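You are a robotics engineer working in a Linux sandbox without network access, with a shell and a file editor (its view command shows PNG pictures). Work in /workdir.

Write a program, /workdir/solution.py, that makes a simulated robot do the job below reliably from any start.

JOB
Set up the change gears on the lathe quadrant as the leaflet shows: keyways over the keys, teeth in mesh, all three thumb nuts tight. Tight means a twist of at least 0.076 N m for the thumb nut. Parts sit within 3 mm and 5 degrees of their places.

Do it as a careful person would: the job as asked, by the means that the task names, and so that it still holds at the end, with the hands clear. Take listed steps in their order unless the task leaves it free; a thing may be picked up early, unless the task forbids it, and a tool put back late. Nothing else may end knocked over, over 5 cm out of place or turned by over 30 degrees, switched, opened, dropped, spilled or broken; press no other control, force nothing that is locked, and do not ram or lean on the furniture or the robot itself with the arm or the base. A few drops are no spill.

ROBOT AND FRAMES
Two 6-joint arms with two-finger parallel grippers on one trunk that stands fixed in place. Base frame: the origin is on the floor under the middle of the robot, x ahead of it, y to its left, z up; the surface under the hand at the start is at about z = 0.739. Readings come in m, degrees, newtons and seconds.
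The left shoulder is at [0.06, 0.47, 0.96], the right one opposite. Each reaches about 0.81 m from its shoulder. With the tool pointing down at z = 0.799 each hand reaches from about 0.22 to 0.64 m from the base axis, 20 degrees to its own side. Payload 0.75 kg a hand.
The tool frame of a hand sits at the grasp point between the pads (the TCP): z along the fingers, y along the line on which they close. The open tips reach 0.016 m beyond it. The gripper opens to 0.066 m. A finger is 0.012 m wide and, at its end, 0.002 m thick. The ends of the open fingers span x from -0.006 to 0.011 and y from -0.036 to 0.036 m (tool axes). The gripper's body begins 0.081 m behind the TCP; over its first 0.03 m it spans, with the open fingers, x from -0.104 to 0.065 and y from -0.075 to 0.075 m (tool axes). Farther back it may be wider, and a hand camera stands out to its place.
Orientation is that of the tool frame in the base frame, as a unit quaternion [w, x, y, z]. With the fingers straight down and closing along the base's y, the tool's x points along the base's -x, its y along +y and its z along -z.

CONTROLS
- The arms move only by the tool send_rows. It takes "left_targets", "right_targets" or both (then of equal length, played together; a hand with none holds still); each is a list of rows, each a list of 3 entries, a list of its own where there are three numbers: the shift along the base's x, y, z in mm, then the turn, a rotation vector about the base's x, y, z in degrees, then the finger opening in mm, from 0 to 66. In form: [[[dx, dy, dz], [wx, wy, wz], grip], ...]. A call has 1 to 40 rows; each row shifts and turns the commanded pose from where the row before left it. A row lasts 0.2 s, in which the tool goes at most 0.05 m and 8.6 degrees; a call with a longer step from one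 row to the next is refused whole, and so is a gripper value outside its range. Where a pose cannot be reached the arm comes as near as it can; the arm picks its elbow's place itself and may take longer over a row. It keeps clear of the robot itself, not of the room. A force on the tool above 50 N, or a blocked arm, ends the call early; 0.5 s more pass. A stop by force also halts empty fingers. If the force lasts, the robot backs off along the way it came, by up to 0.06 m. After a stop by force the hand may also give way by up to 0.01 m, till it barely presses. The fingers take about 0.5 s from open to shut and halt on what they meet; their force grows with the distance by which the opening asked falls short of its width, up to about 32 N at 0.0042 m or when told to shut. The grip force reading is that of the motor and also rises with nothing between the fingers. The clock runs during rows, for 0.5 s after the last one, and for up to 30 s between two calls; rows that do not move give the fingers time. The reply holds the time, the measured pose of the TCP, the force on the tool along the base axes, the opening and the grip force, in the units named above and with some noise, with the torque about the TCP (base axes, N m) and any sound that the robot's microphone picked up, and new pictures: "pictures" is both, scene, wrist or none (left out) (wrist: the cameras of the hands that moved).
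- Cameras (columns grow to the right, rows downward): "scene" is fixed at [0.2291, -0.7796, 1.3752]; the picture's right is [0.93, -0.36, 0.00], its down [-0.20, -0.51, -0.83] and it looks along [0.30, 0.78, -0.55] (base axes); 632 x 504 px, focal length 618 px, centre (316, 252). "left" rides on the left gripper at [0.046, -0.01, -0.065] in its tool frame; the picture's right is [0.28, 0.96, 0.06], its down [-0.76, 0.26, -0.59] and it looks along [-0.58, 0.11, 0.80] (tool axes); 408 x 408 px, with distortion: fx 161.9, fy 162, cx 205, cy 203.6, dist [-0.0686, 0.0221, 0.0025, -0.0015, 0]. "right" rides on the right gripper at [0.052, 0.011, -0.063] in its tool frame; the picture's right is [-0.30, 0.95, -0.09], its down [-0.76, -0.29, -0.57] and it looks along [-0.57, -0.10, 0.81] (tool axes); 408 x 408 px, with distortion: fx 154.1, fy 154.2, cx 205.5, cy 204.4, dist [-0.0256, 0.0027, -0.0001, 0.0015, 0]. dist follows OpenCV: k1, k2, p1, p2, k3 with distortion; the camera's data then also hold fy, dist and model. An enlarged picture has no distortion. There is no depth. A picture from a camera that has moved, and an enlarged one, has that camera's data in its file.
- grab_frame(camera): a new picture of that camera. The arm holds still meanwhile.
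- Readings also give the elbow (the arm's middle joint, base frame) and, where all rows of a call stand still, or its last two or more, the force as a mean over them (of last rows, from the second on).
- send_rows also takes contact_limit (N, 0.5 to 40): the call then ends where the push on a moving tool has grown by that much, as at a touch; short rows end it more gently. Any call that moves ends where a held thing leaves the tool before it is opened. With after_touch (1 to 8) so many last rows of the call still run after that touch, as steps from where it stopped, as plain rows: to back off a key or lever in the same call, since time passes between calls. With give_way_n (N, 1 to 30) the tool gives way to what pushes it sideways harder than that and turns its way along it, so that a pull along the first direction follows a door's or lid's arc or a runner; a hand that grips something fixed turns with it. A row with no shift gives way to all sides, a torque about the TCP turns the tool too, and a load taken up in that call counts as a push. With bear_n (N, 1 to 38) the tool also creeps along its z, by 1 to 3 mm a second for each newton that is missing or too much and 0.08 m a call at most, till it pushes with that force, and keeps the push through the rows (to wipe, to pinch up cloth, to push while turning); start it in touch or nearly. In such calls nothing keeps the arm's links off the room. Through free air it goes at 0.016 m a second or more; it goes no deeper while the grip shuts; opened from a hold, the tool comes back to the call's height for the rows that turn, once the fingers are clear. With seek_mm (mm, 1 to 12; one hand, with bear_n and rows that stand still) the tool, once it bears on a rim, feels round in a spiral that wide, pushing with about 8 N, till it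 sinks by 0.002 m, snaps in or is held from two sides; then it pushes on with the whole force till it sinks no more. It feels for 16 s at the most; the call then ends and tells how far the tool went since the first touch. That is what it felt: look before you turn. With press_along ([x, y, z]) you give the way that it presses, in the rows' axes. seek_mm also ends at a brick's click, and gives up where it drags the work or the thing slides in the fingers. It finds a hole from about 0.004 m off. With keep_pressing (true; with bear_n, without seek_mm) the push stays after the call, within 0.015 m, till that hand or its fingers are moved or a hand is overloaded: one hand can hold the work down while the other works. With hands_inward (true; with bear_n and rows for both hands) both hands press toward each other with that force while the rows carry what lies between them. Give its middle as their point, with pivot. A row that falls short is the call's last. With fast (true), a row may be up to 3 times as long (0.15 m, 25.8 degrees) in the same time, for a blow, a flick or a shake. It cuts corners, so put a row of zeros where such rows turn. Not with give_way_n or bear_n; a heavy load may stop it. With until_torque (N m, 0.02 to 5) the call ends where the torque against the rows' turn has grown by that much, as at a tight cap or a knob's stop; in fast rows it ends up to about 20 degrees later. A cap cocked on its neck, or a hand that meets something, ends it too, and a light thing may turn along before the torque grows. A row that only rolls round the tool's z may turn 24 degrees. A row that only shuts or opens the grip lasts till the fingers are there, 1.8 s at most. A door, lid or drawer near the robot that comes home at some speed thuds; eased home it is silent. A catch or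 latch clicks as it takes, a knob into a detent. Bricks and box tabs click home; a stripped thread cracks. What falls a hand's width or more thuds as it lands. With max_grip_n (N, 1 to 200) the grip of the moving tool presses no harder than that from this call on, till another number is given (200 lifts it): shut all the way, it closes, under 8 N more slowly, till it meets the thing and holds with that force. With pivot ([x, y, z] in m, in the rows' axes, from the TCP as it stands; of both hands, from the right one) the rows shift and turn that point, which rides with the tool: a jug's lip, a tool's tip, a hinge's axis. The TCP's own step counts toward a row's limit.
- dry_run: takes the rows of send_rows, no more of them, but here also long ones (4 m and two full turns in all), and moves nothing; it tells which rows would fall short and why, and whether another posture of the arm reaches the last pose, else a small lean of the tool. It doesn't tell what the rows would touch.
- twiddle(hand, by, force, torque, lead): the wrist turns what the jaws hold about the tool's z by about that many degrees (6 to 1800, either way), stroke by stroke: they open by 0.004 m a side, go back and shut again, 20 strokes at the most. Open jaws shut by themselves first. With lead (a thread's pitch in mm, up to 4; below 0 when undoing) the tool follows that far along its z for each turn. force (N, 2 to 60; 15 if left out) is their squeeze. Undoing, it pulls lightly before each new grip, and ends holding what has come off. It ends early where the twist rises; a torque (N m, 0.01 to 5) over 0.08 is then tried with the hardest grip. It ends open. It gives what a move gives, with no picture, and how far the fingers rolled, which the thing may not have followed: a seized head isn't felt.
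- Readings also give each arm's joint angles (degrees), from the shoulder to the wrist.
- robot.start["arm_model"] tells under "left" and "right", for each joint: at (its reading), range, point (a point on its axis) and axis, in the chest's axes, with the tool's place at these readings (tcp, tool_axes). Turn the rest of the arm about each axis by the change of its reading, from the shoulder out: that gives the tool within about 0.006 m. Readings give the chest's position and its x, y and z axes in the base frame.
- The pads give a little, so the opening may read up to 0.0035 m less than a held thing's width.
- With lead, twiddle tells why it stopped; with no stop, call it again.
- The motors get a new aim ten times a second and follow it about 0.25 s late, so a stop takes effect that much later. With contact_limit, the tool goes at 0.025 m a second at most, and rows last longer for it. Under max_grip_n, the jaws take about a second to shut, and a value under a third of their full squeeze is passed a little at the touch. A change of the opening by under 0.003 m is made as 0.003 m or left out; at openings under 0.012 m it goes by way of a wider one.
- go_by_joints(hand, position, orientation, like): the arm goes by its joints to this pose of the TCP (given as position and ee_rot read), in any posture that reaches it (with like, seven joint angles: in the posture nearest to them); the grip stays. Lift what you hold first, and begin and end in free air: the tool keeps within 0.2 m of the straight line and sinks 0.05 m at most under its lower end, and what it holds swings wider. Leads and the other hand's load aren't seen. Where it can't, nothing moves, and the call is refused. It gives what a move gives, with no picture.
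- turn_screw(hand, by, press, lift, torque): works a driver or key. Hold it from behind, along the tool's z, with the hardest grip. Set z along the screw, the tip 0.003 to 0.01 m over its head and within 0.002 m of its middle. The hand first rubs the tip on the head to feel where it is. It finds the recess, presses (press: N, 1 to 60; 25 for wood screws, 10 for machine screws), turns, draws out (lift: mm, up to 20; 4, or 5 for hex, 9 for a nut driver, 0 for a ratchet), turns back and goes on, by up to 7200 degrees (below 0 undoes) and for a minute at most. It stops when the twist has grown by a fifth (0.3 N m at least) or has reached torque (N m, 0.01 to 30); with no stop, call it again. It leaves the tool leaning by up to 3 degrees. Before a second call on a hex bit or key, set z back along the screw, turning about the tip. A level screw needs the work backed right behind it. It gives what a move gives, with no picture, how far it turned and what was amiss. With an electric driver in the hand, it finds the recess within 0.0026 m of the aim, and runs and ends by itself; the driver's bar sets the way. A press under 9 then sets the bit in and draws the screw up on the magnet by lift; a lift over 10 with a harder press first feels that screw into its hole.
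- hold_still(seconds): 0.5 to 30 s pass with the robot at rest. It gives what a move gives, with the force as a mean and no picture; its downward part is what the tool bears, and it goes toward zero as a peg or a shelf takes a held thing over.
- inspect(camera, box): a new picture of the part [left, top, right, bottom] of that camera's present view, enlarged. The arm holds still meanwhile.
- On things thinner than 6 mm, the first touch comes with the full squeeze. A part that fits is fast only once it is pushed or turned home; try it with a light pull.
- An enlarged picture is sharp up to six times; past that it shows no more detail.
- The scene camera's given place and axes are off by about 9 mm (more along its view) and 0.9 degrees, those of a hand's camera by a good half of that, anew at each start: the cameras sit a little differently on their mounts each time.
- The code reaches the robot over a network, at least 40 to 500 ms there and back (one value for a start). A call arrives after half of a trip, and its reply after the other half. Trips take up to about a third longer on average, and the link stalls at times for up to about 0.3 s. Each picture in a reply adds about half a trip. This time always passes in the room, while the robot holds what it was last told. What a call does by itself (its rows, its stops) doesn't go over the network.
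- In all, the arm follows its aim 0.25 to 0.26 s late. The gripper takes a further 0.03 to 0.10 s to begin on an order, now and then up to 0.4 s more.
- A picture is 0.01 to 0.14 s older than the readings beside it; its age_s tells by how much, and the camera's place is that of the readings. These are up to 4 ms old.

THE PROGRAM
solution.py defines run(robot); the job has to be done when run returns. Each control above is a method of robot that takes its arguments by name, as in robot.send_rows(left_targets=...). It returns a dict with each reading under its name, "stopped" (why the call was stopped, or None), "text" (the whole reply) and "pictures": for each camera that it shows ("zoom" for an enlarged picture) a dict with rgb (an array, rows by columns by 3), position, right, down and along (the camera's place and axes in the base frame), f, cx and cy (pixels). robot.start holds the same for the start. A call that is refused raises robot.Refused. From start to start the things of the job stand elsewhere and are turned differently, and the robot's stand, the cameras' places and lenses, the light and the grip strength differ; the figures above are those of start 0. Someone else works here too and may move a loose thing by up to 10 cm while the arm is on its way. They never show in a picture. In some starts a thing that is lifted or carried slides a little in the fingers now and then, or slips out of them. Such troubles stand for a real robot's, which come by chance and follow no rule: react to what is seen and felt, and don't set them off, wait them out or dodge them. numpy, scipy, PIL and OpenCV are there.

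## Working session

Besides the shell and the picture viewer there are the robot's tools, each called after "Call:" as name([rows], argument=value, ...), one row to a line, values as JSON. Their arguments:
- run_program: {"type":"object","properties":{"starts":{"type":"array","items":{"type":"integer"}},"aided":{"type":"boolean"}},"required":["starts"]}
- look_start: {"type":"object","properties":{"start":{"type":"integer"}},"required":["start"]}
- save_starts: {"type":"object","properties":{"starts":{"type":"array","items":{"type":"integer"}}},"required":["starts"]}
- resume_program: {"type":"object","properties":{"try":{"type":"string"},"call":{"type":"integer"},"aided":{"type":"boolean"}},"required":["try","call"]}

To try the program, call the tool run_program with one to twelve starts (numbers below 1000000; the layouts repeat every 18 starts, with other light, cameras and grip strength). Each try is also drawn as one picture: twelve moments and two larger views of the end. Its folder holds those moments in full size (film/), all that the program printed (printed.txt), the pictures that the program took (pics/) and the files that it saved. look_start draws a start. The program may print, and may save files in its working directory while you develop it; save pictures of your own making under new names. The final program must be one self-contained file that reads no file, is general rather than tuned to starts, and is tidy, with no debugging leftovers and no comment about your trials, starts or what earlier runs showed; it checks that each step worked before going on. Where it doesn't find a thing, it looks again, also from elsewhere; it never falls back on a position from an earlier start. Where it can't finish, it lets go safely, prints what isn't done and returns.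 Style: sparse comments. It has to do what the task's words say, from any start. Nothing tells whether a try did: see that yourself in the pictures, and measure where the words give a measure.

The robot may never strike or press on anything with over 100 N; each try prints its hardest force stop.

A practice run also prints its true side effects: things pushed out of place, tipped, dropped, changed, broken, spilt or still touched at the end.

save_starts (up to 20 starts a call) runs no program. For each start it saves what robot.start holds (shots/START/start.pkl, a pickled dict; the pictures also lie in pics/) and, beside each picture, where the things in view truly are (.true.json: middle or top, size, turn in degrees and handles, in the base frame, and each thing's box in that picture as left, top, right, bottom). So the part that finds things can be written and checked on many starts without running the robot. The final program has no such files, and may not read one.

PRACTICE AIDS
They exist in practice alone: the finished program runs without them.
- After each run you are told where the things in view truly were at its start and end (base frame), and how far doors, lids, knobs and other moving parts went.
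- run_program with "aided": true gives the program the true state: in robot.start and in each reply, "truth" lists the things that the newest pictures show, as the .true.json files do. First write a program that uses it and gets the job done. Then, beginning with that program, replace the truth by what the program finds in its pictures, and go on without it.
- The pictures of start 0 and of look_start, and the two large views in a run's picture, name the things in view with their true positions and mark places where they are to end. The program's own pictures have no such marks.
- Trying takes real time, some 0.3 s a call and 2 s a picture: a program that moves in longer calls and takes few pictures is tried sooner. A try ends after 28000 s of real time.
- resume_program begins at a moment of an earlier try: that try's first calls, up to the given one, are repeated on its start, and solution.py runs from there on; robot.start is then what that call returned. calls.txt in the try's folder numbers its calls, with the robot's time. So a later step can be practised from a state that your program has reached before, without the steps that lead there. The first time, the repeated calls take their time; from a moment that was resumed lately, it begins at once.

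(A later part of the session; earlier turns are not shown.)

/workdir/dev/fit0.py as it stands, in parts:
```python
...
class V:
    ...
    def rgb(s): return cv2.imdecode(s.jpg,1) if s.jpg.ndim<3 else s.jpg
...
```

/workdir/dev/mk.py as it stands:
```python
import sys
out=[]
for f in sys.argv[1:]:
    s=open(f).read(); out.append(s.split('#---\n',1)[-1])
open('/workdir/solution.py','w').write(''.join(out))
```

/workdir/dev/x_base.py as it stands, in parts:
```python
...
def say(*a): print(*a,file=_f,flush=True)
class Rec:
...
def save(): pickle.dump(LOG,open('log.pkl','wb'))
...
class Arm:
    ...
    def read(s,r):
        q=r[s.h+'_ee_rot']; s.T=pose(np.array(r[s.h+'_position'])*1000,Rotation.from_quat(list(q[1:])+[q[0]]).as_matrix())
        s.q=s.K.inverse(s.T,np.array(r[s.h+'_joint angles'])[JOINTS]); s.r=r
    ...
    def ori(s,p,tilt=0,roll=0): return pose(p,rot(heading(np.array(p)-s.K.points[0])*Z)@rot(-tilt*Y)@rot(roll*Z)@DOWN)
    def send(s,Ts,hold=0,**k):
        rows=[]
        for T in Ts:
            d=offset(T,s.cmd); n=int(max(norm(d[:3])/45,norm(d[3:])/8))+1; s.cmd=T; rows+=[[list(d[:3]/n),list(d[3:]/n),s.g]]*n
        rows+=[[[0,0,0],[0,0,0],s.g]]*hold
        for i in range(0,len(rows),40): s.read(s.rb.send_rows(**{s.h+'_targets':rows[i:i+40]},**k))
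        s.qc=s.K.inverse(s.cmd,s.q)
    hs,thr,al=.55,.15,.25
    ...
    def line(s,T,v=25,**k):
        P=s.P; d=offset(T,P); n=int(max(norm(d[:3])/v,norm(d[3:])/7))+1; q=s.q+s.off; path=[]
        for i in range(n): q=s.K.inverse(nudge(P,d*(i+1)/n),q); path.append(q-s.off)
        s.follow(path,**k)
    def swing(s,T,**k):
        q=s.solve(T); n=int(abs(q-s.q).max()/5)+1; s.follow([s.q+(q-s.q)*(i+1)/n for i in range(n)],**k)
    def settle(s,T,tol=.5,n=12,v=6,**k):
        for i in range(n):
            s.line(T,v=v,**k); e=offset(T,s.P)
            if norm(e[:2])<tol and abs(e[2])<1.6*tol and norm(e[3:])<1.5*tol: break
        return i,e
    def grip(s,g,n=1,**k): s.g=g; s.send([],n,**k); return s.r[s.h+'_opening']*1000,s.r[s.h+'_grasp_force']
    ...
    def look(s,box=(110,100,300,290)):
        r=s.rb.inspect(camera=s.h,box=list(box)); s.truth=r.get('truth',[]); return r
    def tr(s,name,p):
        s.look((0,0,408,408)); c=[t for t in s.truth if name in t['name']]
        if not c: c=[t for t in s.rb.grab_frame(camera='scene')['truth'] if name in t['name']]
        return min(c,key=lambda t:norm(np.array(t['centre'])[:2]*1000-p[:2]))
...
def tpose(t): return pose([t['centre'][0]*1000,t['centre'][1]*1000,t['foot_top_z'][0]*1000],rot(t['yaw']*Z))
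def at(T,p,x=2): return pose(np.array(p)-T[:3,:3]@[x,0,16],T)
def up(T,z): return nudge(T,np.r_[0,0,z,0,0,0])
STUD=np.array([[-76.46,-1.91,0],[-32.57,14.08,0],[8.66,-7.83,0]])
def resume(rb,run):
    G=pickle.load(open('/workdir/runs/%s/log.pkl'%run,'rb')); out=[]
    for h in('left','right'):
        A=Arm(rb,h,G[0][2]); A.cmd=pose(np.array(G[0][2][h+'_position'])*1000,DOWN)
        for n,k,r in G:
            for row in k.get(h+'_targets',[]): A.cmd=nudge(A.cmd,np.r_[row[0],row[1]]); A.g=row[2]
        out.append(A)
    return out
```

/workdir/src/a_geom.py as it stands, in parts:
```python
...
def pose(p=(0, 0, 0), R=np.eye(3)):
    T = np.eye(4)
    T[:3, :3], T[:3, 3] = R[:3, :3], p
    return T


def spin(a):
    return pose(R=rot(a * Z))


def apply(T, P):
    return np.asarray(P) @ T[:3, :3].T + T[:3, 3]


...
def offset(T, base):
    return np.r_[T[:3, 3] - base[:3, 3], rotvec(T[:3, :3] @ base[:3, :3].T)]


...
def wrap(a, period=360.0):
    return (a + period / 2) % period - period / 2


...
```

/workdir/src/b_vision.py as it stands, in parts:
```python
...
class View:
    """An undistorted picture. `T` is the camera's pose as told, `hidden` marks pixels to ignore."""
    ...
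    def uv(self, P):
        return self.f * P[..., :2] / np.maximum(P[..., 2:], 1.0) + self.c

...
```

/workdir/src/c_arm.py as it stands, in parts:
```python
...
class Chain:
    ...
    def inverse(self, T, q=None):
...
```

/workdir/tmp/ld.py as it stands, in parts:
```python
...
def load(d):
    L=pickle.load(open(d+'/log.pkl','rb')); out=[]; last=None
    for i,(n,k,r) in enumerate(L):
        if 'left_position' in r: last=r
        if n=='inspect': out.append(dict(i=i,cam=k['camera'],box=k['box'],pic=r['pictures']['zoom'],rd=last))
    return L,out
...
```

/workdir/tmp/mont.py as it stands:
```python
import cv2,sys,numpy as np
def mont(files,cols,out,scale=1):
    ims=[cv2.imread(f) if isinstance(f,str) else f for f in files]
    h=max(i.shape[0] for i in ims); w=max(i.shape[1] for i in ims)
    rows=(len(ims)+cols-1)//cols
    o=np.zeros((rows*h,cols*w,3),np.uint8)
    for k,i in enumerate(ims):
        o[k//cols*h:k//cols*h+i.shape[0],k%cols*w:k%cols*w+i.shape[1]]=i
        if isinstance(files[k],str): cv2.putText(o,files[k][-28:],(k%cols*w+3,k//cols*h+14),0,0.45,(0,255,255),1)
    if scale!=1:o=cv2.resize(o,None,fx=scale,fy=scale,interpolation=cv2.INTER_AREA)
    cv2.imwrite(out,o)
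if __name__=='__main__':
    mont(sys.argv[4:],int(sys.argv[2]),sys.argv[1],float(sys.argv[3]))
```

```bash
cd /workdir
sed -i "s|G=pickle.load(open('/workdir/runs/%s/log.pkl'%run,'rb')); out=\[\]|G=sum([pickle.load(open('/workdir/runs/%s/log.pkl'%r,'rb')) for r in run.split()],[]); out=[]|" dev/x_base.py
tail -1 runs/016_start0/calls.txt
cat > dev/x7.py <<'E'
#---
def run(robot):
    rb=Rec(robot); S=1.055; L,R=resume(rb,'014_start0 016_start0'); p=np.array([345,60,0]); t=R.tr('nut',p); D=tpose(t); xy=D[:2,3]+[-.5,-2.5]
    try:
            for st in range(6):
                R.grip(36); T=at(R.ori(D[:3,3],0,140),[*xy,tpose(t)[2,3]+4],0); R.swing(up(T,0 if st else 30)); R.settle(T,.6); R.grip(0,max_grip_n=12); R.look()
                for j in range(10):
                    R.send([R.cmd@pose([0,0,1.25*a/360])@spin(a) for a in np.arange(1,5)*7.5]); t=R.tr('nut',D[:3,3]); lag=wrap(R.qc[5]-R.q[5]); qy=[(t['yaw']) for t in R.truth if 'quad' in t['name']]
                    say(st,'q6 %.1f lag %.1f'%(R.q[5],lag),offset(tpose(t),D)[[0,1,2,5]],offset(R.P,T)[:3],R.r['right_moment'][2],R.r['right_opening'],R.r['right_grasp_force'],[l for l in R.r['text'].split('\n') if not l.startswith(('left','right','chest','clock'))],qy)
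                    if abs(qy[0]+99)>8: break
                if abs(qy[0]+99)>8: break
            r=rb.hold_still(seconds=2); say(r['text'])
            for j in range(8):
                R.send([R.cmd@spin(1)]); say(wrap(R.qc[5]-R.q[5]),R.r['right_moment'][2],R.tr('nut',D[:3,3])['yaw'],R.tr('quad',D[:3,3])['yaw'])
            for j in range(8):
                R.send([R.cmd@spin(-1.5)]); say(wrap(R.qc[5]-R.q[5]),R.r['right_moment'][2],R.tr('nut',D[:3,3])['yaw'],R.tr('quad',D[:3,3])['yaw'])
            R.grip(36); R.line(up(T,100)); R.swing(R.ori([300,-450,1000]))
    finally: save()
E
python3 dev/mk.py src/a_geom.py src/b_vision.py src/c_arm.py dev/x_base.py dev/x7.py
```

```text
453 621.2 s inspect
```

Call:
resume_program(try="016_start0", call=453, aided=true)

```text
start 0: the program crashed; ended at 837 s after 175 calls; force stops 0; side effects: none; picture: runs/017_start0/film.png
truly, at the start (base frame, m): lathe quadrant middle [0.55, 0.023, 0.765], turned -81.0 degrees; keyed bush middle [0.62, 0.425, 0.763], turned -94.0 degrees; keyed bush middle [0.436, 0.304, 0.763], turned 60.0 degrees; keyed bush middle [0.465, 0.25, 0.763], turned 175.0 degrees; small steel gear middle [0.619, -0.295, 0.764], turned -100.0 degrees; large iron gear middle [0.626, -0.396, 0.764], turned 123.0 degrees; small brass gear middle [0.617, 0.378, 0.764], turned -93.0 degrees; large fibre gear middle [0.617, 0.278, 0.764], turned -58.0 degrees; gear spacer middle [0.537, 0.328, 0.764], turned 180.0 degrees; gear spacer middle [0.542, -0.351, 0.764], turned -176.0 degrees; thumb nut middle [0.462, -0.278, 0.758], turned -136.0 degrees; thumb nut middle [0.627, -0.218, 0.746], turned -31.0 degrees; thumb nut middle [0.471, -0.201, 0.746], turned -59.0 degrees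; gear parts board middle [0.547, 0.328, 0.751], turned -90.0 degrees; gear parts board middle [0.552, -0.35, 0.751], turned -86.0 degrees
truly, at the end (base frame, m): lathe quadrant middle [0.351, 0.006, 0.765], turned -108.0 degrees; keyed bush middle [0.62, 0.425, 0.763], turned -94.0 degrees; keyed bush middle [0.375, 0.084, 0.77], turned -109.0 degrees; keyed bush middle [0.376, 0.034, 0.77], turned -109.0 degrees; small steel gear middle [0.619, -0.295, 0.764], turned -100.0 degrees; large iron gear middle [0.626, -0.396, 0.764], turned 123.0 degrees; small brass gear middle [0.617, 0.378, 0.764], turned -93.0 degrees; large fibre gear middle [0.617, 0.278, 0.764], turned -58.0 degrees; gear spacer middle [0.537, 0.328, 0.764], turned 180.0 degrees; gear spacer middle [0.542, -0.351, 0.764], turned -176.0 degrees; thumb nut middle [0.462, -0.278, 0.758], turned -136.0 degrees; thumb nut middle [0.627, -0.218, 0.746], turned -31.0 degrees; thumb nut middle [0.375, 0.084, 0.791], turned -69.0 degrees; gear parts board middle [0.547, 0.328, 0.751], turned -90.0 degrees
truly, parts that move: brown postal box left front ear turns from 90 (shut) to 0 (open) degrees: 0 at the start, 0 to 0 on the way, 0 at the end
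  r = _umath_linalg.det(a, signature=signature)
Traceback (most recent call last):
  File "solution.py", line 361, in run
    R.grip(36); R.line(up(T,100)); R.swing(R.ori([300,-450,1000]))
                ~~~~~~^^^^^^^^^^^
  File "solution.py", line 316, in line
    for i in range(n): q=s.K.inverse(nudge(P,d*(i+1)/n),q); path.append(q-s.off)
                         ~~~~~~~~~~~^^^^^^^^^^^^^^^^^^^^^^
  File "solution.py", line 264, in inverse
    error = offset(T, F)
  File "solution.py", line 43, in offset
    return np.r_[T[:3, 3] - base[:3, 3], rotvec(T[:3, :3] @ base[:3, :3].T)]
                                         ~~~~~~^^^^^^^^^^^^^^^^^^^^^^^^^^^^
  File "solution.py", line 20, in rotvec
    return np.degrees(Rotation.from_matrix(R[:3, :3]).as_rotvec())
                      ~~~~~~~~~~~~~~~~~~~~^^^^^^^^^^^
  File "scipy/spatial/transform/_rotation.pyx", line 1159, in scipy.spatial.transform._rotation.Rotation.from_matrix
numpy.linalg.LinAlgError: SVD did not converge
```

```bash
cd /workdir && cat $(ls -d runs/* | tail -1)/out.txt | grep -v '^left\|^chest' | sed 's/array//; s/lathe quadrant//; s/right_//g; s/tilt 0 z .739. 791..//; s/  */ /g'
```

```text
0 q6 -109.2 lag -0.3 [ -1. -2. -1. -28.] [-3.29 -0.47 -4.28] 0.13 0.0247 10.2 [] [-99.0]
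0 q6 -78.9 lag -0.5 [ -1. -3. -1. -58.] [-3.19 -0.16 -4.29] 0.11 0.0247 9.1 [] [-99.0]
0 q6 -49.3 lag -0.2 [ -2. -5. -1. -88.] [-3.3 -1.79 -4.35] 0.1 0.0247 9.0 [] [-99.0]
0 q6 -19.0 lag -0.5 [ -2. -6. -1. -118.] [-2.39 -2.16 -4.37] 0.07 0.0247 9.6 [] [-99.0]
0 q6 10.9 lag -0.3 [ -3. -6. -1. -148.] [-2. -2.67 -4.26] 0.09 0.0247 9.7 [] [-99.0]
0 q6 40.9 lag -0.4 [ -3. -6. -1. -178.] [-1.3 -3.56 -4.17] 0.11 0.0247 9.8 [] [-99.0]
0 q6 70.8 lag -0.3 [ -2. -6. -1. 152.] [-1.1 -4.25 -4.17] 0.17 0.0247 9.9 [] [-99.0]
0 q6 101.2 lag -0.6 [ -2. -5. -1. 121.] [-1.1 -4.86 -4.15] 0.13 0.0247 10.1 [] [-99.0]
0 q6 130.7 lag -0.2 [-1. -4. -1. 91.] [-0.89 -4.35 -4.36] 0.1 0.0247 9.4 [] [-99.0]
0 q6 161.2 lag -0.7 [-1. -4. -2. 61.] [-1.29 -4.05 -4.27] 0.0 0.0247 10.2 [] [-99.0]
1 q6 -108.4 lag -1.0 [-1. -4. -2. 31.] [ 0.19 -1.9 1.05] 0.0 0.0247 9.9 [] [-99.0]
1 q6 -78.5 lag -1.0 [ 0. -3. -2. 1.] [ 0.69 -2.09 0.74] 0.03 0.0244 9.7 [] [-100.0]
1 q6 -48.7 lag -0.8 [ 0. -3. -2. -29.] [ 0.18 -2.5 0.75] 0.09 0.0244 9.8 [] [-100.0]
1 q6 -18.5 lag -0.9 [ 1. -2. -2. -60.] [ 0.27 -1.01 0.74] -0.03 0.0244 10.1 [] [-100.0]
1 q6 11.0 lag -0.4 [ 1. -2. -2. -90.] [-0.53 -0.92 0.44] 0.11 0.0244 9.4 [] [-100.0]
1 q6 40.8 lag -0.2 [ 1. -2. -2. -120.] [-0.92 -0.41 0.32] 0.15 0.0244 9.6 [] [-100.0]
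1 q6 71.2 lag -0.7 [ 1. -2. -2. -150.] [-0.92 0. 0.6 ] 0.1 0.0244 9.9 [] [-100.0]
1 q6 101.0 lag -0.4 [ 1. -2. -2. 180.] [-0.81 0.52 0.48] 0.11 0.0244 9.4 [] [-100.0]
1 q6 130.7 lag -0.2 [ 1. -2. -3. 150.] [-0.51 1.13 0.27] 0.13 0.0244 9.4 [] [-100.0]
1 q6 160.8 lag -0.3 [ 1. -2. -3. 120.] [-0.01 1.13 0.27] 0.1 0.0244 9.6 [] [-100.0]
2 q6 -108.9 lag -0.2 [ 1. -2. -3. 92.] [ 1.19 -0.17 3.9 ] 0.17 0.0247 10.1 [] [-100.0]
2 q6 -78.7 lag -0.4 [ 1. -2. -3. 75.] [ 2.39 -2.36 3.83] 0.1 0.0242 9.6 [] [-100.0]
2 q6 -48.7 lag -0.4 [ 2. 1. -3. 74.] [ 3.47 -2.18 5.22] 0.12 0.0231 10.3 [] [-100.0]
2 q6 -18.8 lag -0.2 [ 5. 8. -3. 73.] [ 2.68 -2.37 4.91] 0.16 0.0172 6.0 [] [-101.0]
2 q6 -18.1 lag 29.0 [ 6. 11. -3. 73.] [ 4.78 -3.46 6.02] -0.12 0.0 25.0 ['stopped in row 2 (right hand): the held thing left the tool; the commanded pose is now the measured one'] [-102.0]
2 q6 10.7 lag 30.2 [ 6. 11. -3. 73.] [ 3.17 -3.47 5.31] 0.07 0.0 25.0 [] [-102.0]
2 q6 40.6 lag 30.3 [ 6. 11. -3. 73.] [ 1.27 -3.54 4.57] 0.14 0.0 24.9 [] [-102.0]
2 q6 70.4 lag 30.5 [ 6. 11. -3. 73.] [ 0.48 -2.73 4.25] 0.12 0.0 25.1 [] [-102.0]
2 q6 100.2 lag 30.7 [ 6. 11. -3. 73.] [-0.51 -2.7 3.73] 0.16 0.0 24.8 [] [-102.0]
2 q6 130.4 lag 30.5 [10. 13. -3. 72.] [-1.3 -1.18 3.4 ] 0.2 0.0 24.5 [] [-103.0]
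3 q6 -146.8 lag 145.3 [30. 24. -3. 66.] [-13.36 -1.81 -7.18] 0.06 0.0003 0.0 [] [-108.0]
clock: 806.3
position: [0.3319, 0.0585, 0.7961]
ee_rot: [0.035, 0.964, 0.264, 0.011]
force: [-6.8, -13.8, 2.3]
mean force: [-6.68, -14.59, 1.38]
moment: [0.04, -0.07, 0.16]
opening: 0.0003
grasp_force: 0.0
joint angles: [64.0, 69.4, 0.0, 23.3, -3.6, 89.3, -146.6]
elbow: [0.1919, -0.1989, 1.0102]
145.43178889542492 0.15 -69.0 -108.0
145.30388400957293 0.09 -69.0 -108.0
147.57673487185446 0.12 -69.0 -108.0
145.4103969403302 0.1 -69.0 -108.0
147.6937078984833 0.14 -69.0 -108.0
147.63178650692134 0.12 -69.0 -108.0
145.4573036368589 0.11 -69.0 -108.0
145.4386650568207 0.07 -69.0 -108.0
146.6264329279037 -0.11 -69.0 -108.0
146.77724617983313 -0.12 -69.0 -108.0
144.71693879271265 -0.13 -69.0 -108.0
144.45891555266144 -0.15 -69.0 -108.0
146.7593147928983 -0.13 -69.0 -108.0
146.4714063615172 -0.13 -69.0 -108.0
146.60939366010666 -0.11 -69.0 -108.0
146.42614104976985 -0.09 -69.0 -108.0
```

```bash
cd /workdir
python3 - <<'E'
s=open('dev/x_base.py').read()
s=s.replace("def resume(rb,run):","def resume(rb,run,N=10**6):").replace("for n,k,r in G:","for n,k,r in [g for g in G if g[0]!='start'][:N]:")
s=s.replace("        s.qc=s.K.inverse(s.cmd,s.q)","        if s.r['stopped']: say('STOP',s.r['stopped']); s.cmd=s.T.copy()\n        s.qc=s.K.inverse(s.cmd,s.q)")
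open('dev/x_base.py','w').write(s)
import pickle
L=pickle.load(open('runs/017_start0/log.pkl','rb'))
print([(453+i,r['right_joint angles'][-1]) for i,(n,k,r) in enumerate(L) if n=='send_rows' and r['right_joint angles'][-1]>150])
E
cat > dev/x7.py <<'E'
#---
def run(robot):
    rb=Rec(robot); S=1.055; L,R=resume(rb,'014_start0 016_start0',453); p=np.array([345,60,0]); t=R.tr('nut',p); D=tpose(t)
    R.grip(36); R.line(up(R.P,60)); R.swing(R.ori([300,-450,1000])); R=L; R.g=36
    def show(*a):
        t=R.tr('nut',D[:3,3]); qy=R.tr('quad',D[:3,3])['yaw']
        say(*a,'q6 %.1f lag %.1f'%(R.q[5],wrap(R.qc[5]-R.q[5])),offset(tpose(t),D)[[0,1,2,5]],offset(R.P,T)[:3],R.r['left_moment'][2],R.r['left_opening'],R.r['left_grasp_force'],[l for l in R.r['text'].split('\n') if not l.startswith(('left','right','chest','stopped'))],qy); return t,qy
    try:
            stops=0
            for st in range(5):
                R.grip(36); T=at(R.ori(D[:3,3],0,140),tpose(t)[:3,3]+4*Z,0); R.swing(up(T,0 if st else 60)); R.settle(T,.6); R.grip(0,2); R.look(); show('grip')
                for j in range(5):
                    R.send([R.cmd@pose([0,0,1.25*a/360])@spin(a) for a in np.arange(1,9)*7.5],until_torque=[.06,.1,.15,.2,.3][stops]); t,qy=show(st); stops+=bool(R.r['stopped'])
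                    if abs(qy+99)>25 or stops>4: break
                else: continue
                break
            for j in range(6): R.send([R.cmd@spin(1)]); show()
            R.grip(36); R.line(up(T,100)); R.swing(R.ori([300,450,1000]))
    finally: save()
E
python3 dev/mk.py src/a_geom.py src/b_vision.py src/c_arm.py dev/x_base.py dev/x7.py
```

```text
[(489, 161.3), (491, 161.3), (526, 160.9), (528, 161.2)]
```

Call:
resume_program(try="016_start0", call=453, aided=true)

```text
start 0: the program crashed; ended at 623 s after 2 calls; force stops 0; side effects: none; picture: runs/018_start0/film.png
truly, at the start (base frame, m): lathe quadrant middle [0.55, 0.023, 0.765], turned -81.0 degrees; keyed bush middle [0.62, 0.425, 0.763], turned -94.0 degrees; keyed bush middle [0.436, 0.304, 0.763], turned 60.0 degrees; keyed bush middle [0.465, 0.25, 0.763], turned 175.0 degrees; small steel gear middle [0.619, -0.295, 0.764], turned -100.0 degrees; large iron gear middle [0.626, -0.396, 0.764], turned 123.0 degrees; small brass gear middle [0.617, 0.378, 0.764], turned -93.0 degrees; large fibre gear middle [0.617, 0.278, 0.764], turned -58.0 degrees; gear spacer middle [0.537, 0.328, 0.764], turned 180.0 degrees; gear spacer middle [0.542, -0.351, 0.764], turned -176.0 degrees; thumb nut middle [0.462, -0.278, 0.758], turned -136.0 degrees; thumb nut middle [0.627, -0.218, 0.746], turned -31.0 degrees; thumb nut middle [0.471, -0.201, 0.746], turned -59.0 degrees; gear parts board middle [0.547, 0.328, 0.751], turned -90.0 degrees; gear parts board middle [0.552, -0.35, 0.751], turned -86.0 degrees
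truly, at the end (base frame, m): lathe quadrant middle [0.334, -0.02, 0.765], turned -99.0 degrees; keyed bush middle [0.62, 0.425, 0.763], turned -94.0 degrees; keyed bush middle [0.345, 0.06, 0.77], turned -100.0 degrees; keyed bush middle [0.354, 0.012, 0.77], turned -100.0 degrees; small steel gear middle [0.619, -0.295, 0.764], turned -100.0 degrees; large iron gear middle [0.626, -0.396, 0.764], turned 123.0 degrees; small brass gear middle [0.617, 0.378, 0.764], turned -93.0 degrees; large fibre gear middle [0.617, 0.278, 0.764], turned -58.0 degrees; gear spacer middle [0.537, 0.328, 0.764], turned 180.0 degrees; gear spacer middle [0.542, -0.351, 0.764], turned -176.0 degrees; thumb nut middle [0.462, -0.278, 0.758], turned -136.0 degrees; thumb nut middle [0.627, -0.218, 0.746], turned -31.0 degrees; thumb nut middle [0.345, 0.06, 0.793], turned -135.0 degrees; gear parts board middle [0.547, 0.328, 0.751], turned -90.0 degrees
  r = _umath_linalg.det(a, signature=signature)
Traceback (most recent call last):
  File "solution.py", line 349, in run
    R.grip(36); R.line(up(R.P,60)); R.swing(R.ori([300,-450,1000])); R=L; R.g=36
                ~~~~~~^^^^^^^^^^^^
  File "solution.py", line 318, in line
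    s.follow(path,**k)
    ~~~~~~~~^^^^^^^^^^
  File "solution.py", line 313, in follow
    s.send(Ts,hold,**k)
    ~~~~~~^^^^^^^^^^^^^
  File "solution.py", line 301, in send
    d=offset(T,s.cmd); n=int(max(norm(d[:3])/45,norm(d[3:])/8))+1; s.cmd=T; rows+=[[list(d[:3]/n),list(d[3:]/n),s.g]]*n
  File "solution.py", line 43, in offset
    return np.r_[T[:3, 3] - base[:3, 3], rotvec(T[:3, :3] @ base[:3, :3].T)]
                                         ~~~~~~^^^^^^^^^^^^^^^^^^^^^^^^^^^^
  File "solution.py", line 20, in rotvec
    return np.degrees(Rotation.from_matrix(R[:3, :3]).as_rotvec())
                      ~~~~~~~~~~~~~~~~~~~~^^^^^^^^^^^
  File "scipy/spatial/transform/_rotation.pyx", line 1159, in scipy.spatial.transform._rotation.Rotation.from_matrix
numpy.linalg.LinAlgError: SVD did not converge
```

```bash
cd /workdir && cat $(ls -d runs/* | tail -1)/out.txt | grep -v '^left\|^chest' | sed 's/array//; s/lathe quadrant//; s/right_//g; s/tilt 0 z .739. 791..//; s/  */ /g'
```

```text
(no output)
```

```bash
cd /workdir && sed -i 's/R.line(up(R.P,60)); R.swing/R.line(up(R.P,20)); R.line(nudge(R.P,np.r_[-20,-40,30,0,0,0])); R.swing/' dev/x7.py && python3 dev/mk.py src/a_geom.py src/b_vision.py src/c_arm.py dev/x_base.py dev/x7.py
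```

```text
(no output)
```

Call:
resume_program(try="016_start0", call=453, aided=true)

```text
start 0: the program ran to its end; ended at 778 s after 117 calls; force stops 0; side effects: none; picture: runs/019_start0/film.png
truly, at the start (base frame, m): lathe quadrant middle [0.55, 0.023, 0.765], turned -81.0 degrees; keyed bush middle [0.62, 0.425, 0.763], turned -94.0 degrees; keyed bush middle [0.436, 0.304, 0.763], turned 60.0 degrees; keyed bush middle [0.465, 0.25, 0.763], turned 175.0 degrees; small steel gear middle [0.619, -0.295, 0.764], turned -100.0 degrees; large iron gear middle [0.626, -0.396, 0.764], turned 123.0 degrees; small brass gear middle [0.617, 0.378, 0.764], turned -93.0 degrees; large fibre gear middle [0.617, 0.278, 0.764], turned -58.0 degrees; gear spacer middle [0.537, 0.328, 0.764], turned 180.0 degrees; gear spacer middle [0.542, -0.351, 0.764], turned -176.0 degrees; thumb nut middle [0.462, -0.278, 0.758], turned -136.0 degrees; thumb nut middle [0.627, -0.218, 0.746], turned -31.0 degrees; thumb nut middle [0.471, -0.201, 0.746], turned -59.0 degrees; gear parts board middle [0.547, 0.328, 0.751], turned -90.0 degrees; gear parts board middle [0.552, -0.35, 0.751], turned -86.0 degrees
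truly, at the end (base frame, m): lathe quadrant middle [0.325, -0.016, 0.765], turned -108.0 degrees; keyed bush middle [0.62, 0.425, 0.763], turned -94.0 degrees; keyed bush middle [0.348, 0.061, 0.77], turned -108.0 degrees; keyed bush middle [0.35, 0.012, 0.77], turned -109.0 degrees; small steel gear middle [0.619, -0.295, 0.764], turned -100.0 degrees; large iron gear middle [0.626, -0.396, 0.764], turned 123.0 degrees; small brass gear middle [0.617, 0.378, 0.764], turned -93.0 degrees; large fibre gear middle [0.617, 0.278, 0.764], turned -58.0 degrees; gear spacer middle [0.537, 0.328, 0.764], turned 180.0 degrees; gear spacer middle [0.542, -0.351, 0.764], turned -176.0 degrees; thumb nut middle [0.462, -0.278, 0.758], turned -136.0 degrees; thumb nut middle [0.627, -0.218, 0.746], turned -31.0 degrees; thumb nut middle [0.348, 0.061, 0.791], turned -68.0 degrees; gear parts board middle [0.552, -0.35, 0.751], turned -86.0 degrees; gear parts board middle [0.547, 0.328, 0.751], turned -90.0 degrees; brown postal box left front ear middle [0.277, -0.762, 0.74], turned to 0.0 degrees (shut 90.0, open 0.0)
truly, parts that move: brown postal box left front ear turns from 90 (shut) to 0 (open) degrees: 0 at the start, 0 to 0 on the way, 0 at the end
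```

```bash
cd /workdir && cat $(ls -d runs/* | tail -1)/out.txt | grep -v '^left\|^chest' | sed 's/array//; s/lathe quadrant//; s/right_//g; s/tilt 0 z .739. 791..//; s/  */ /g'
```

```text
grip q6 138.6 lag 0.3 [-1. 0. 0. 0.] [ 0.43 0.39 -0.63] -0.1 0.0239 32.5 ['clock: 647.5'] -99.0
0 q6 78.9 lag -0.1 [ -1. 0. -1. -60.] [-0.1 0.52 -0.65] 0.11 0.0239 32.2 ['clock: 652.3'] -99.0
0 q6 19.0 lag -0.1 [ 0. 0. -1. -120.] [ 0.19 1.54 -0.85] 0.24 0.0237 32.0 ['clock: 657.1'] -99.0
0 q6 -40.9 lag -0.2 [ 0. 0. -1. 180.] [ 0.97 1.67 -1.29] 0.17 0.0237 32.1 ['clock: 661.6'] -99.0
0 q6 -100.7 lag -0.4 [ -1. 0. -1. 120.] [ 1.43 1.24 -1.36] 0.13 0.0237 32.3 ['clock: 664.8'] -99.0
0 q6 -160.8 lag -0.3 [-1. 0. -2. 59.] [ 1.08 0.66 -1.3 ] 0.19 0.0237 32.3 ['clock: 668.2'] -99.0
grip q6 138.8 lag 0.6 [-2. 0. -2. 60.] [ 0.87 0.42 -0.16] -0.04 0.0237 32.0 ['clock: 695.2'] -99.0
1 q6 78.9 lag 0.5 [-2. 0. -2. 0.] [0.28 0.72 0.05] 0.17 0.0237 31.9 ['clock: 700.0'] -99.0
1 q6 19.1 lag 0.4 [ -2. 0. -2. -61.] [ 0.06 1.84 -0.54] 0.09 0.0237 32.2 ['clock: 703.2'] -99.0
1 q6 -40.8 lag 0.3 [ -2. 0. -2. -121.] [ 1.1 2.12 -0.63] 0.18 0.0237 32.5 ['clock: 707.6'] -99.0
1 q6 -100.8 lag 0.3 [ -2. 0. -2. 179.] [ 1.68 1.64 -0.76] 0.17 0.0237 31.6 ['clock: 710.9'] -99.0
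1 q6 -160.8 lag 0.3 [ -2. 0. -3. 119.] [ 1.54 0.83 -0.87] 0.15 0.0237 32.4 ['clock: 714.1'] -99.0
grip q6 139.1 lag 0.9 [ -2. 0. -3. 119.] [ 0.97 -0.2 -0.04] -0.01 0.0237 31.8 ['clock: 740.7'] -98.0
STOP stopped in row 7 (left hand): the torque grew by the amount asked; the commanded pose is now the measured one
2 q6 95.2 lag 0.0 [-2. 0. -3. 77.] [-0.25 0.04 -0.57] -0.19 0.0237 31.7 ['clock: 745.7'] -99.0
STOP stopped in row 3 (left hand): the torque grew by the amount asked; the commanded pose is now the measured one
2 q6 92.0 lag 0.0 [-1. 1. -3. 80.] [-0.21 -0.1 -0.54] -0.21 0.0239 31.9 ['clock: 747.9'] -100.0
STOP stopped in row 3 (left hand): the torque grew by the amount asked; the commanded pose is now the measured one
2 q6 83.5 lag 0.0 [ 0. 0. -3. 80.] [-1.01 -0.63 -0.41] -0.21 0.0234 31.9 ['clock: 750.0'] -100.0
STOP stopped in row 3 (left hand): the torque grew by the amount asked; the commanded pose is now the measured one
2 q6 71.8 lag 0.0 [ 1. 0. -3. 77.] [-1.94 -0.73 -0.41] -0.21 0.0229 31.8 ['clock: 752.3'] -101.0
STOP stopped in row 3 (left hand): the torque grew by the amount asked; the commanded pose is now the measured one
2 q6 64.2 lag 0.0 [ 3. 1. -3. 71.] [-0.2 0.94 -0.37] -0.26 0.0229 31.7 ['clock: 754.5'] -108.0
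q6 64.2 lag -1.0 [ 3. 1. -3. 71.] [-0.2 0.84 -0.37] 0.21 0.0229 31.7 ['clock: 756.3'] -108.0
q6 63.3 lag -1.1 [ 3. 1. -3. 70.] [-0.19 0.94 -0.37] 0.28 0.0229 32.2 ['clock: 758.0'] -108.0
q6 62.7 lag -1.5 [ 3. 1. -3. 69.] [-0.18 1.04 -0.37] 0.31 0.0229 32.2 ['clock: 759.8'] -108.0
q6 61.7 lag -1.5 [ 3. 1. -3. 68.] [-0.17 1.15 -0.38] 0.28 0.0229 31.8 ['clock: 761.6'] -108.0
q6 60.7 lag -1.5 [ 3. 1. -3. 68.] [-0.26 1.25 -0.38] 0.27 0.0229 31.9 ['clock: 763.5'] -108.0
q6 59.7 lag -1.5 [ 3. 1. -3. 67.] [-0.27 1.33 -0.35] 0.29 0.0229 32.0 ['clock: 765.2'] -108.0
```

```bash
cd /workdir && python3 - <<'E'
s=open('dev/x7.py').read()
s=s.replace("[.06,.1,.15,.2,.3]","[.04]").replace("stops>4","stops>0").replace("            for j in range(6): R.send([R.cmd@spin(1)]); show()",
"""            R.send([R.cmd@spin(-30)]); show('back')
            def sh2():
                m=np.mean([rb.hold_still(seconds=.5)['left_moment'][2] for i in range(4)]); t=R.tr('nut',D[:3,3]); qy=[t['yaw'] for t in R.truth if 'quad' in t['name']][0]
                say('%.1f lag %.1f m %.2f rel %d q %d'%(R.q[5],wrap(R.qc[5]-R.q[5]),m,wrap(t['yaw']-qy),qy))
            for j in range(30): R.send([R.cmd@spin(2)]); sh2()
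            for j in range(14): R.send([R.cmd@spin(-2)]); sh2()""")
open('dev/x7.py','w').write(s)
E
python3 dev/mk.py src/a_geom.py src/b_vision.py src/c_arm.py dev/x_base.py dev/x7.py
```

```text
(no output)
```

Call:
resume_program(try="016_start0", call=453, aided=true)

```text
start 0: the program ran to its end; ended at 1049 s after 357 calls; force stops 0; side effects: none; picture: runs/020_start0/film.png
truly, at the start (base frame, m): lathe quadrant middle [0.55, 0.023, 0.765], turned -81.0 degrees; keyed bush middle [0.62, 0.425, 0.763], turned -94.0 degrees; keyed bush middle [0.436, 0.304, 0.763], turned 60.0 degrees; keyed bush middle [0.465, 0.25, 0.763], turned 175.0 degrees; small steel gear middle [0.619, -0.295, 0.764], turned -100.0 degrees; large iron gear middle [0.626, -0.396, 0.764], turned 123.0 degrees; small brass gear middle [0.617, 0.378, 0.764], turned -93.0 degrees; large fibre gear middle [0.617, 0.278, 0.764], turned -58.0 degrees; gear spacer middle [0.537, 0.328, 0.764], turned 180.0 degrees; gear spacer middle [0.542, -0.351, 0.764], turned -176.0 degrees; thumb nut middle [0.462, -0.278, 0.758], turned -136.0 degrees; thumb nut middle [0.627, -0.218, 0.746], turned -31.0 degrees; thumb nut middle [0.471, -0.201, 0.746], turned -59.0 degrees; gear parts board middle [0.547, 0.328, 0.751], turned -90.0 degrees; gear parts board middle [0.552, -0.35, 0.751], turned -86.0 degrees
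truly, at the end (base frame, m): lathe quadrant middle [0.332, -0.018, 0.765], turned -102.0 degrees; keyed bush middle [0.62, 0.425, 0.763], turned -94.0 degrees; keyed bush middle [0.346, 0.061, 0.77], turned -102.0 degrees; keyed bush middle [0.353, 0.012, 0.77], turned -102.0 degrees; small steel gear middle [0.619, -0.295, 0.764], turned -100.0 degrees; large iron gear middle [0.626, -0.396, 0.764], turned 123.0 degrees; small brass gear middle [0.617, 0.378, 0.764], turned -93.0 degrees; large fibre gear middle [0.617, 0.278, 0.764], turned -58.0 degrees; gear spacer middle [0.537, 0.328, 0.764], turned 180.0 degrees; gear spacer middle [0.542, -0.351, 0.764], turned -176.0 degrees; thumb nut middle [0.462, -0.278, 0.758], turned -136.0 degrees; thumb nut middle [0.627, -0.218, 0.746], turned -31.0 degrees; thumb nut middle [0.346, 0.061, 0.791], turned -37.0 degrees; gear parts board middle [0.547, 0.328, 0.751], turned -90.0 degrees; gear parts board middle [0.552, -0.35, 0.751], turned -86.0 degrees; brown postal box left front ear middle [0.277, -0.762, 0.74], turned to 0.0 degrees (shut 90.0, open 0.0)
truly, parts that move: brown postal box left front ear turns from 90 (shut) to 0 (open) degrees: 0 at the start, 0 to 0 on the way, 0 at the end
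```

```bash
cd /workdir && cat $(ls -d runs/* | tail -1)/out.txt | tail -48 | sed 's/  */ /g'
```

```text
grip q6 138.4 lag 0.5 [ -3. 0. -3. 120.] [0.73 0.35 0.92] 0.1 0.0237 32.3 ['clock: 743.7'] -98.0
STOP stopped in row 7 (left hand): the torque grew by the amount asked; the commanded pose is now the measured one
2 q6 93.7 lag 0.0 [-1. 1. -3. 76.] [1.33 0.85 0.92] -0.17 0.0237 31.8 ['clock: 748.4'] -100.0
back q6 124.5 lag -0.7 [ -1. 1. -3. 106.] [1.65 0.65 1.03] -0.13 0.0239 31.7 ['clock: 750.8'] -100.0
123.3 lag -1.6 m 0.18 rel 69 q -100
121.3 lag -1.5 m 0.15 rel 67 q -100
119.2 lag -1.5 m 0.17 rel 65 q -100
117.1 lag -1.4 m 0.15 rel 63 q -100
115.5 lag -1.8 m 0.15 rel 61 q -100
113.2 lag -1.4 m 0.16 rel 59 q -100
111.1 lag -1.4 m 0.20 rel 57 q -100
109.4 lag -1.6 m 0.17 rel 55 q -100
106.9 lag -1.2 m 0.22 rel 53 q -100
105.2 lag -1.5 m 0.21 rel 51 q -100
103.2 lag -1.4 m 0.19 rel 49 q -100
101.0 lag -1.3 m 0.23 rel 47 q -100
99.0 lag -1.3 m 0.23 rel 45 q -100
97.2 lag -1.5 m 0.23 rel 43 q -100
94.9 lag -1.2 m 0.26 rel 41 q -100
93.1 lag -1.4 m 0.24 rel 39 q -100
91.4 lag -1.7 m 0.59 rel 39 q -100
89.4 lag -1.6 m 0.51 rel 39 q -100
87.3 lag -1.6 m 0.46 rel 39 q -100
85.2 lag -1.5 m 0.53 rel 40 q -101
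82.5 lag -0.8 m 0.25 rel 40 q -101
81.2 lag -1.5 m 0.51 rel 40 q -101
79.3 lag -1.6 m 0.53 rel 39 q -101
77.0 lag -1.3 m 0.39 rel 39 q -101
74.7 lag -0.9 m 0.35 rel 39 q -101
72.6 lag -0.9 m 0.35 rel 39 q -101
71.0 lag -1.2 m 0.36 rel 39 q -101
68.9 lag -1.2 m 0.48 rel 39 q -101
66.2 lag -0.5 m 0.17 rel 39 q -101
64.6 lag -0.9 m 0.40 rel 39 q -102
64.9 lag 0.8 m -0.17 rel 40 q -102
67.0 lag 0.8 m -0.23 rel 42 q -102
68.7 lag 1.0 m -0.26 rel 43 q -102
70.7 lag 1.1 m -0.26 rel 45 q -102
72.7 lag 1.0 m -0.15 rel 48 q -102
75.0 lag 0.7 m -0.27 rel 49 q -102
76.8 lag 0.9 m -0.26 rel 51 q -102
79.0 lag 0.7 m -0.12 rel 53 q -102
81.0 lag 0.8 m -0.21 rel 55 q -102
82.9 lag 0.8 m -0.24 rel 57 q -102
85.2 lag 0.5 m -0.20 rel 59 q -102
87.5 lag 0.3 m -0.21 rel 61 q -102
90.0 lag -0.3 m -0.09 rel 64 q -102
91.4 lag 0.3 m -0.21 rel 65 q -102
```

```bash
cd /workdir
python3 -c "
import cv2
a=cv2.imread('runs/020_start0/film.png'); print(a.shape); h=a.shape[0]; cv2.imwrite('tmp/a.png',a[int(h*.58):])"
```

```text
(1000, 1280, 3)
```

View /workdir/tmp/a.png

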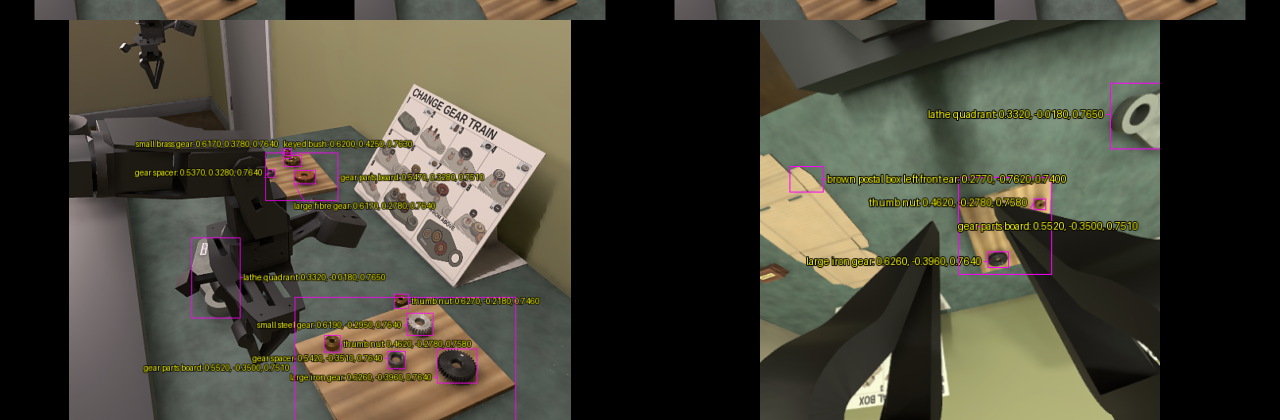

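```bash
cd /workdir && cat > tmp/s1.py <<'E'
import sys; sys.path.insert(0,'dev')
from fit1 import *
import json
ims=[]
for s in (1,2,4,7,9,13):
    st=pickle.load(open('shots/%d/start.pkl'%s,'rb')); v=View(st['pictures']['scene']); im=(255*(v.rgb[:,:,::-1]/255.)**.7).astype(np.uint8).copy()
    for x,c in((150,(0,0,255)),(200,(0,255,255)),(250,(255,255,0))):
        u=v.uv(apply(inv(v.T),[[x,-400,740],[x,400,740]])).astype(int); cv2.line(im,tuple(u[0].tolist()),tuple(u[1].tolist()),c,1)
    print(s,v.T[:3,3],v.f); ims.append(cv2.resize(im,None,fx=.75,fy=.75,interpolation=cv2.INTER_AREA))
mont(ims,3,'tmp/a.png')
E
python3 tmp/s1.py
```

```text
1 [ 201.8  397.9 1661.5] 597.9
2 [ 146.9  693.8 1544.8] 617.1
4 [ 203.8 -538.8 1638.3] 630.9
7 [ 289.4  500.7 1604. ] 535.1
9 [ 257.3  719.4 1387.7] 576.0
13 [   58.4 -1073.1  1570.5] 692.4
```

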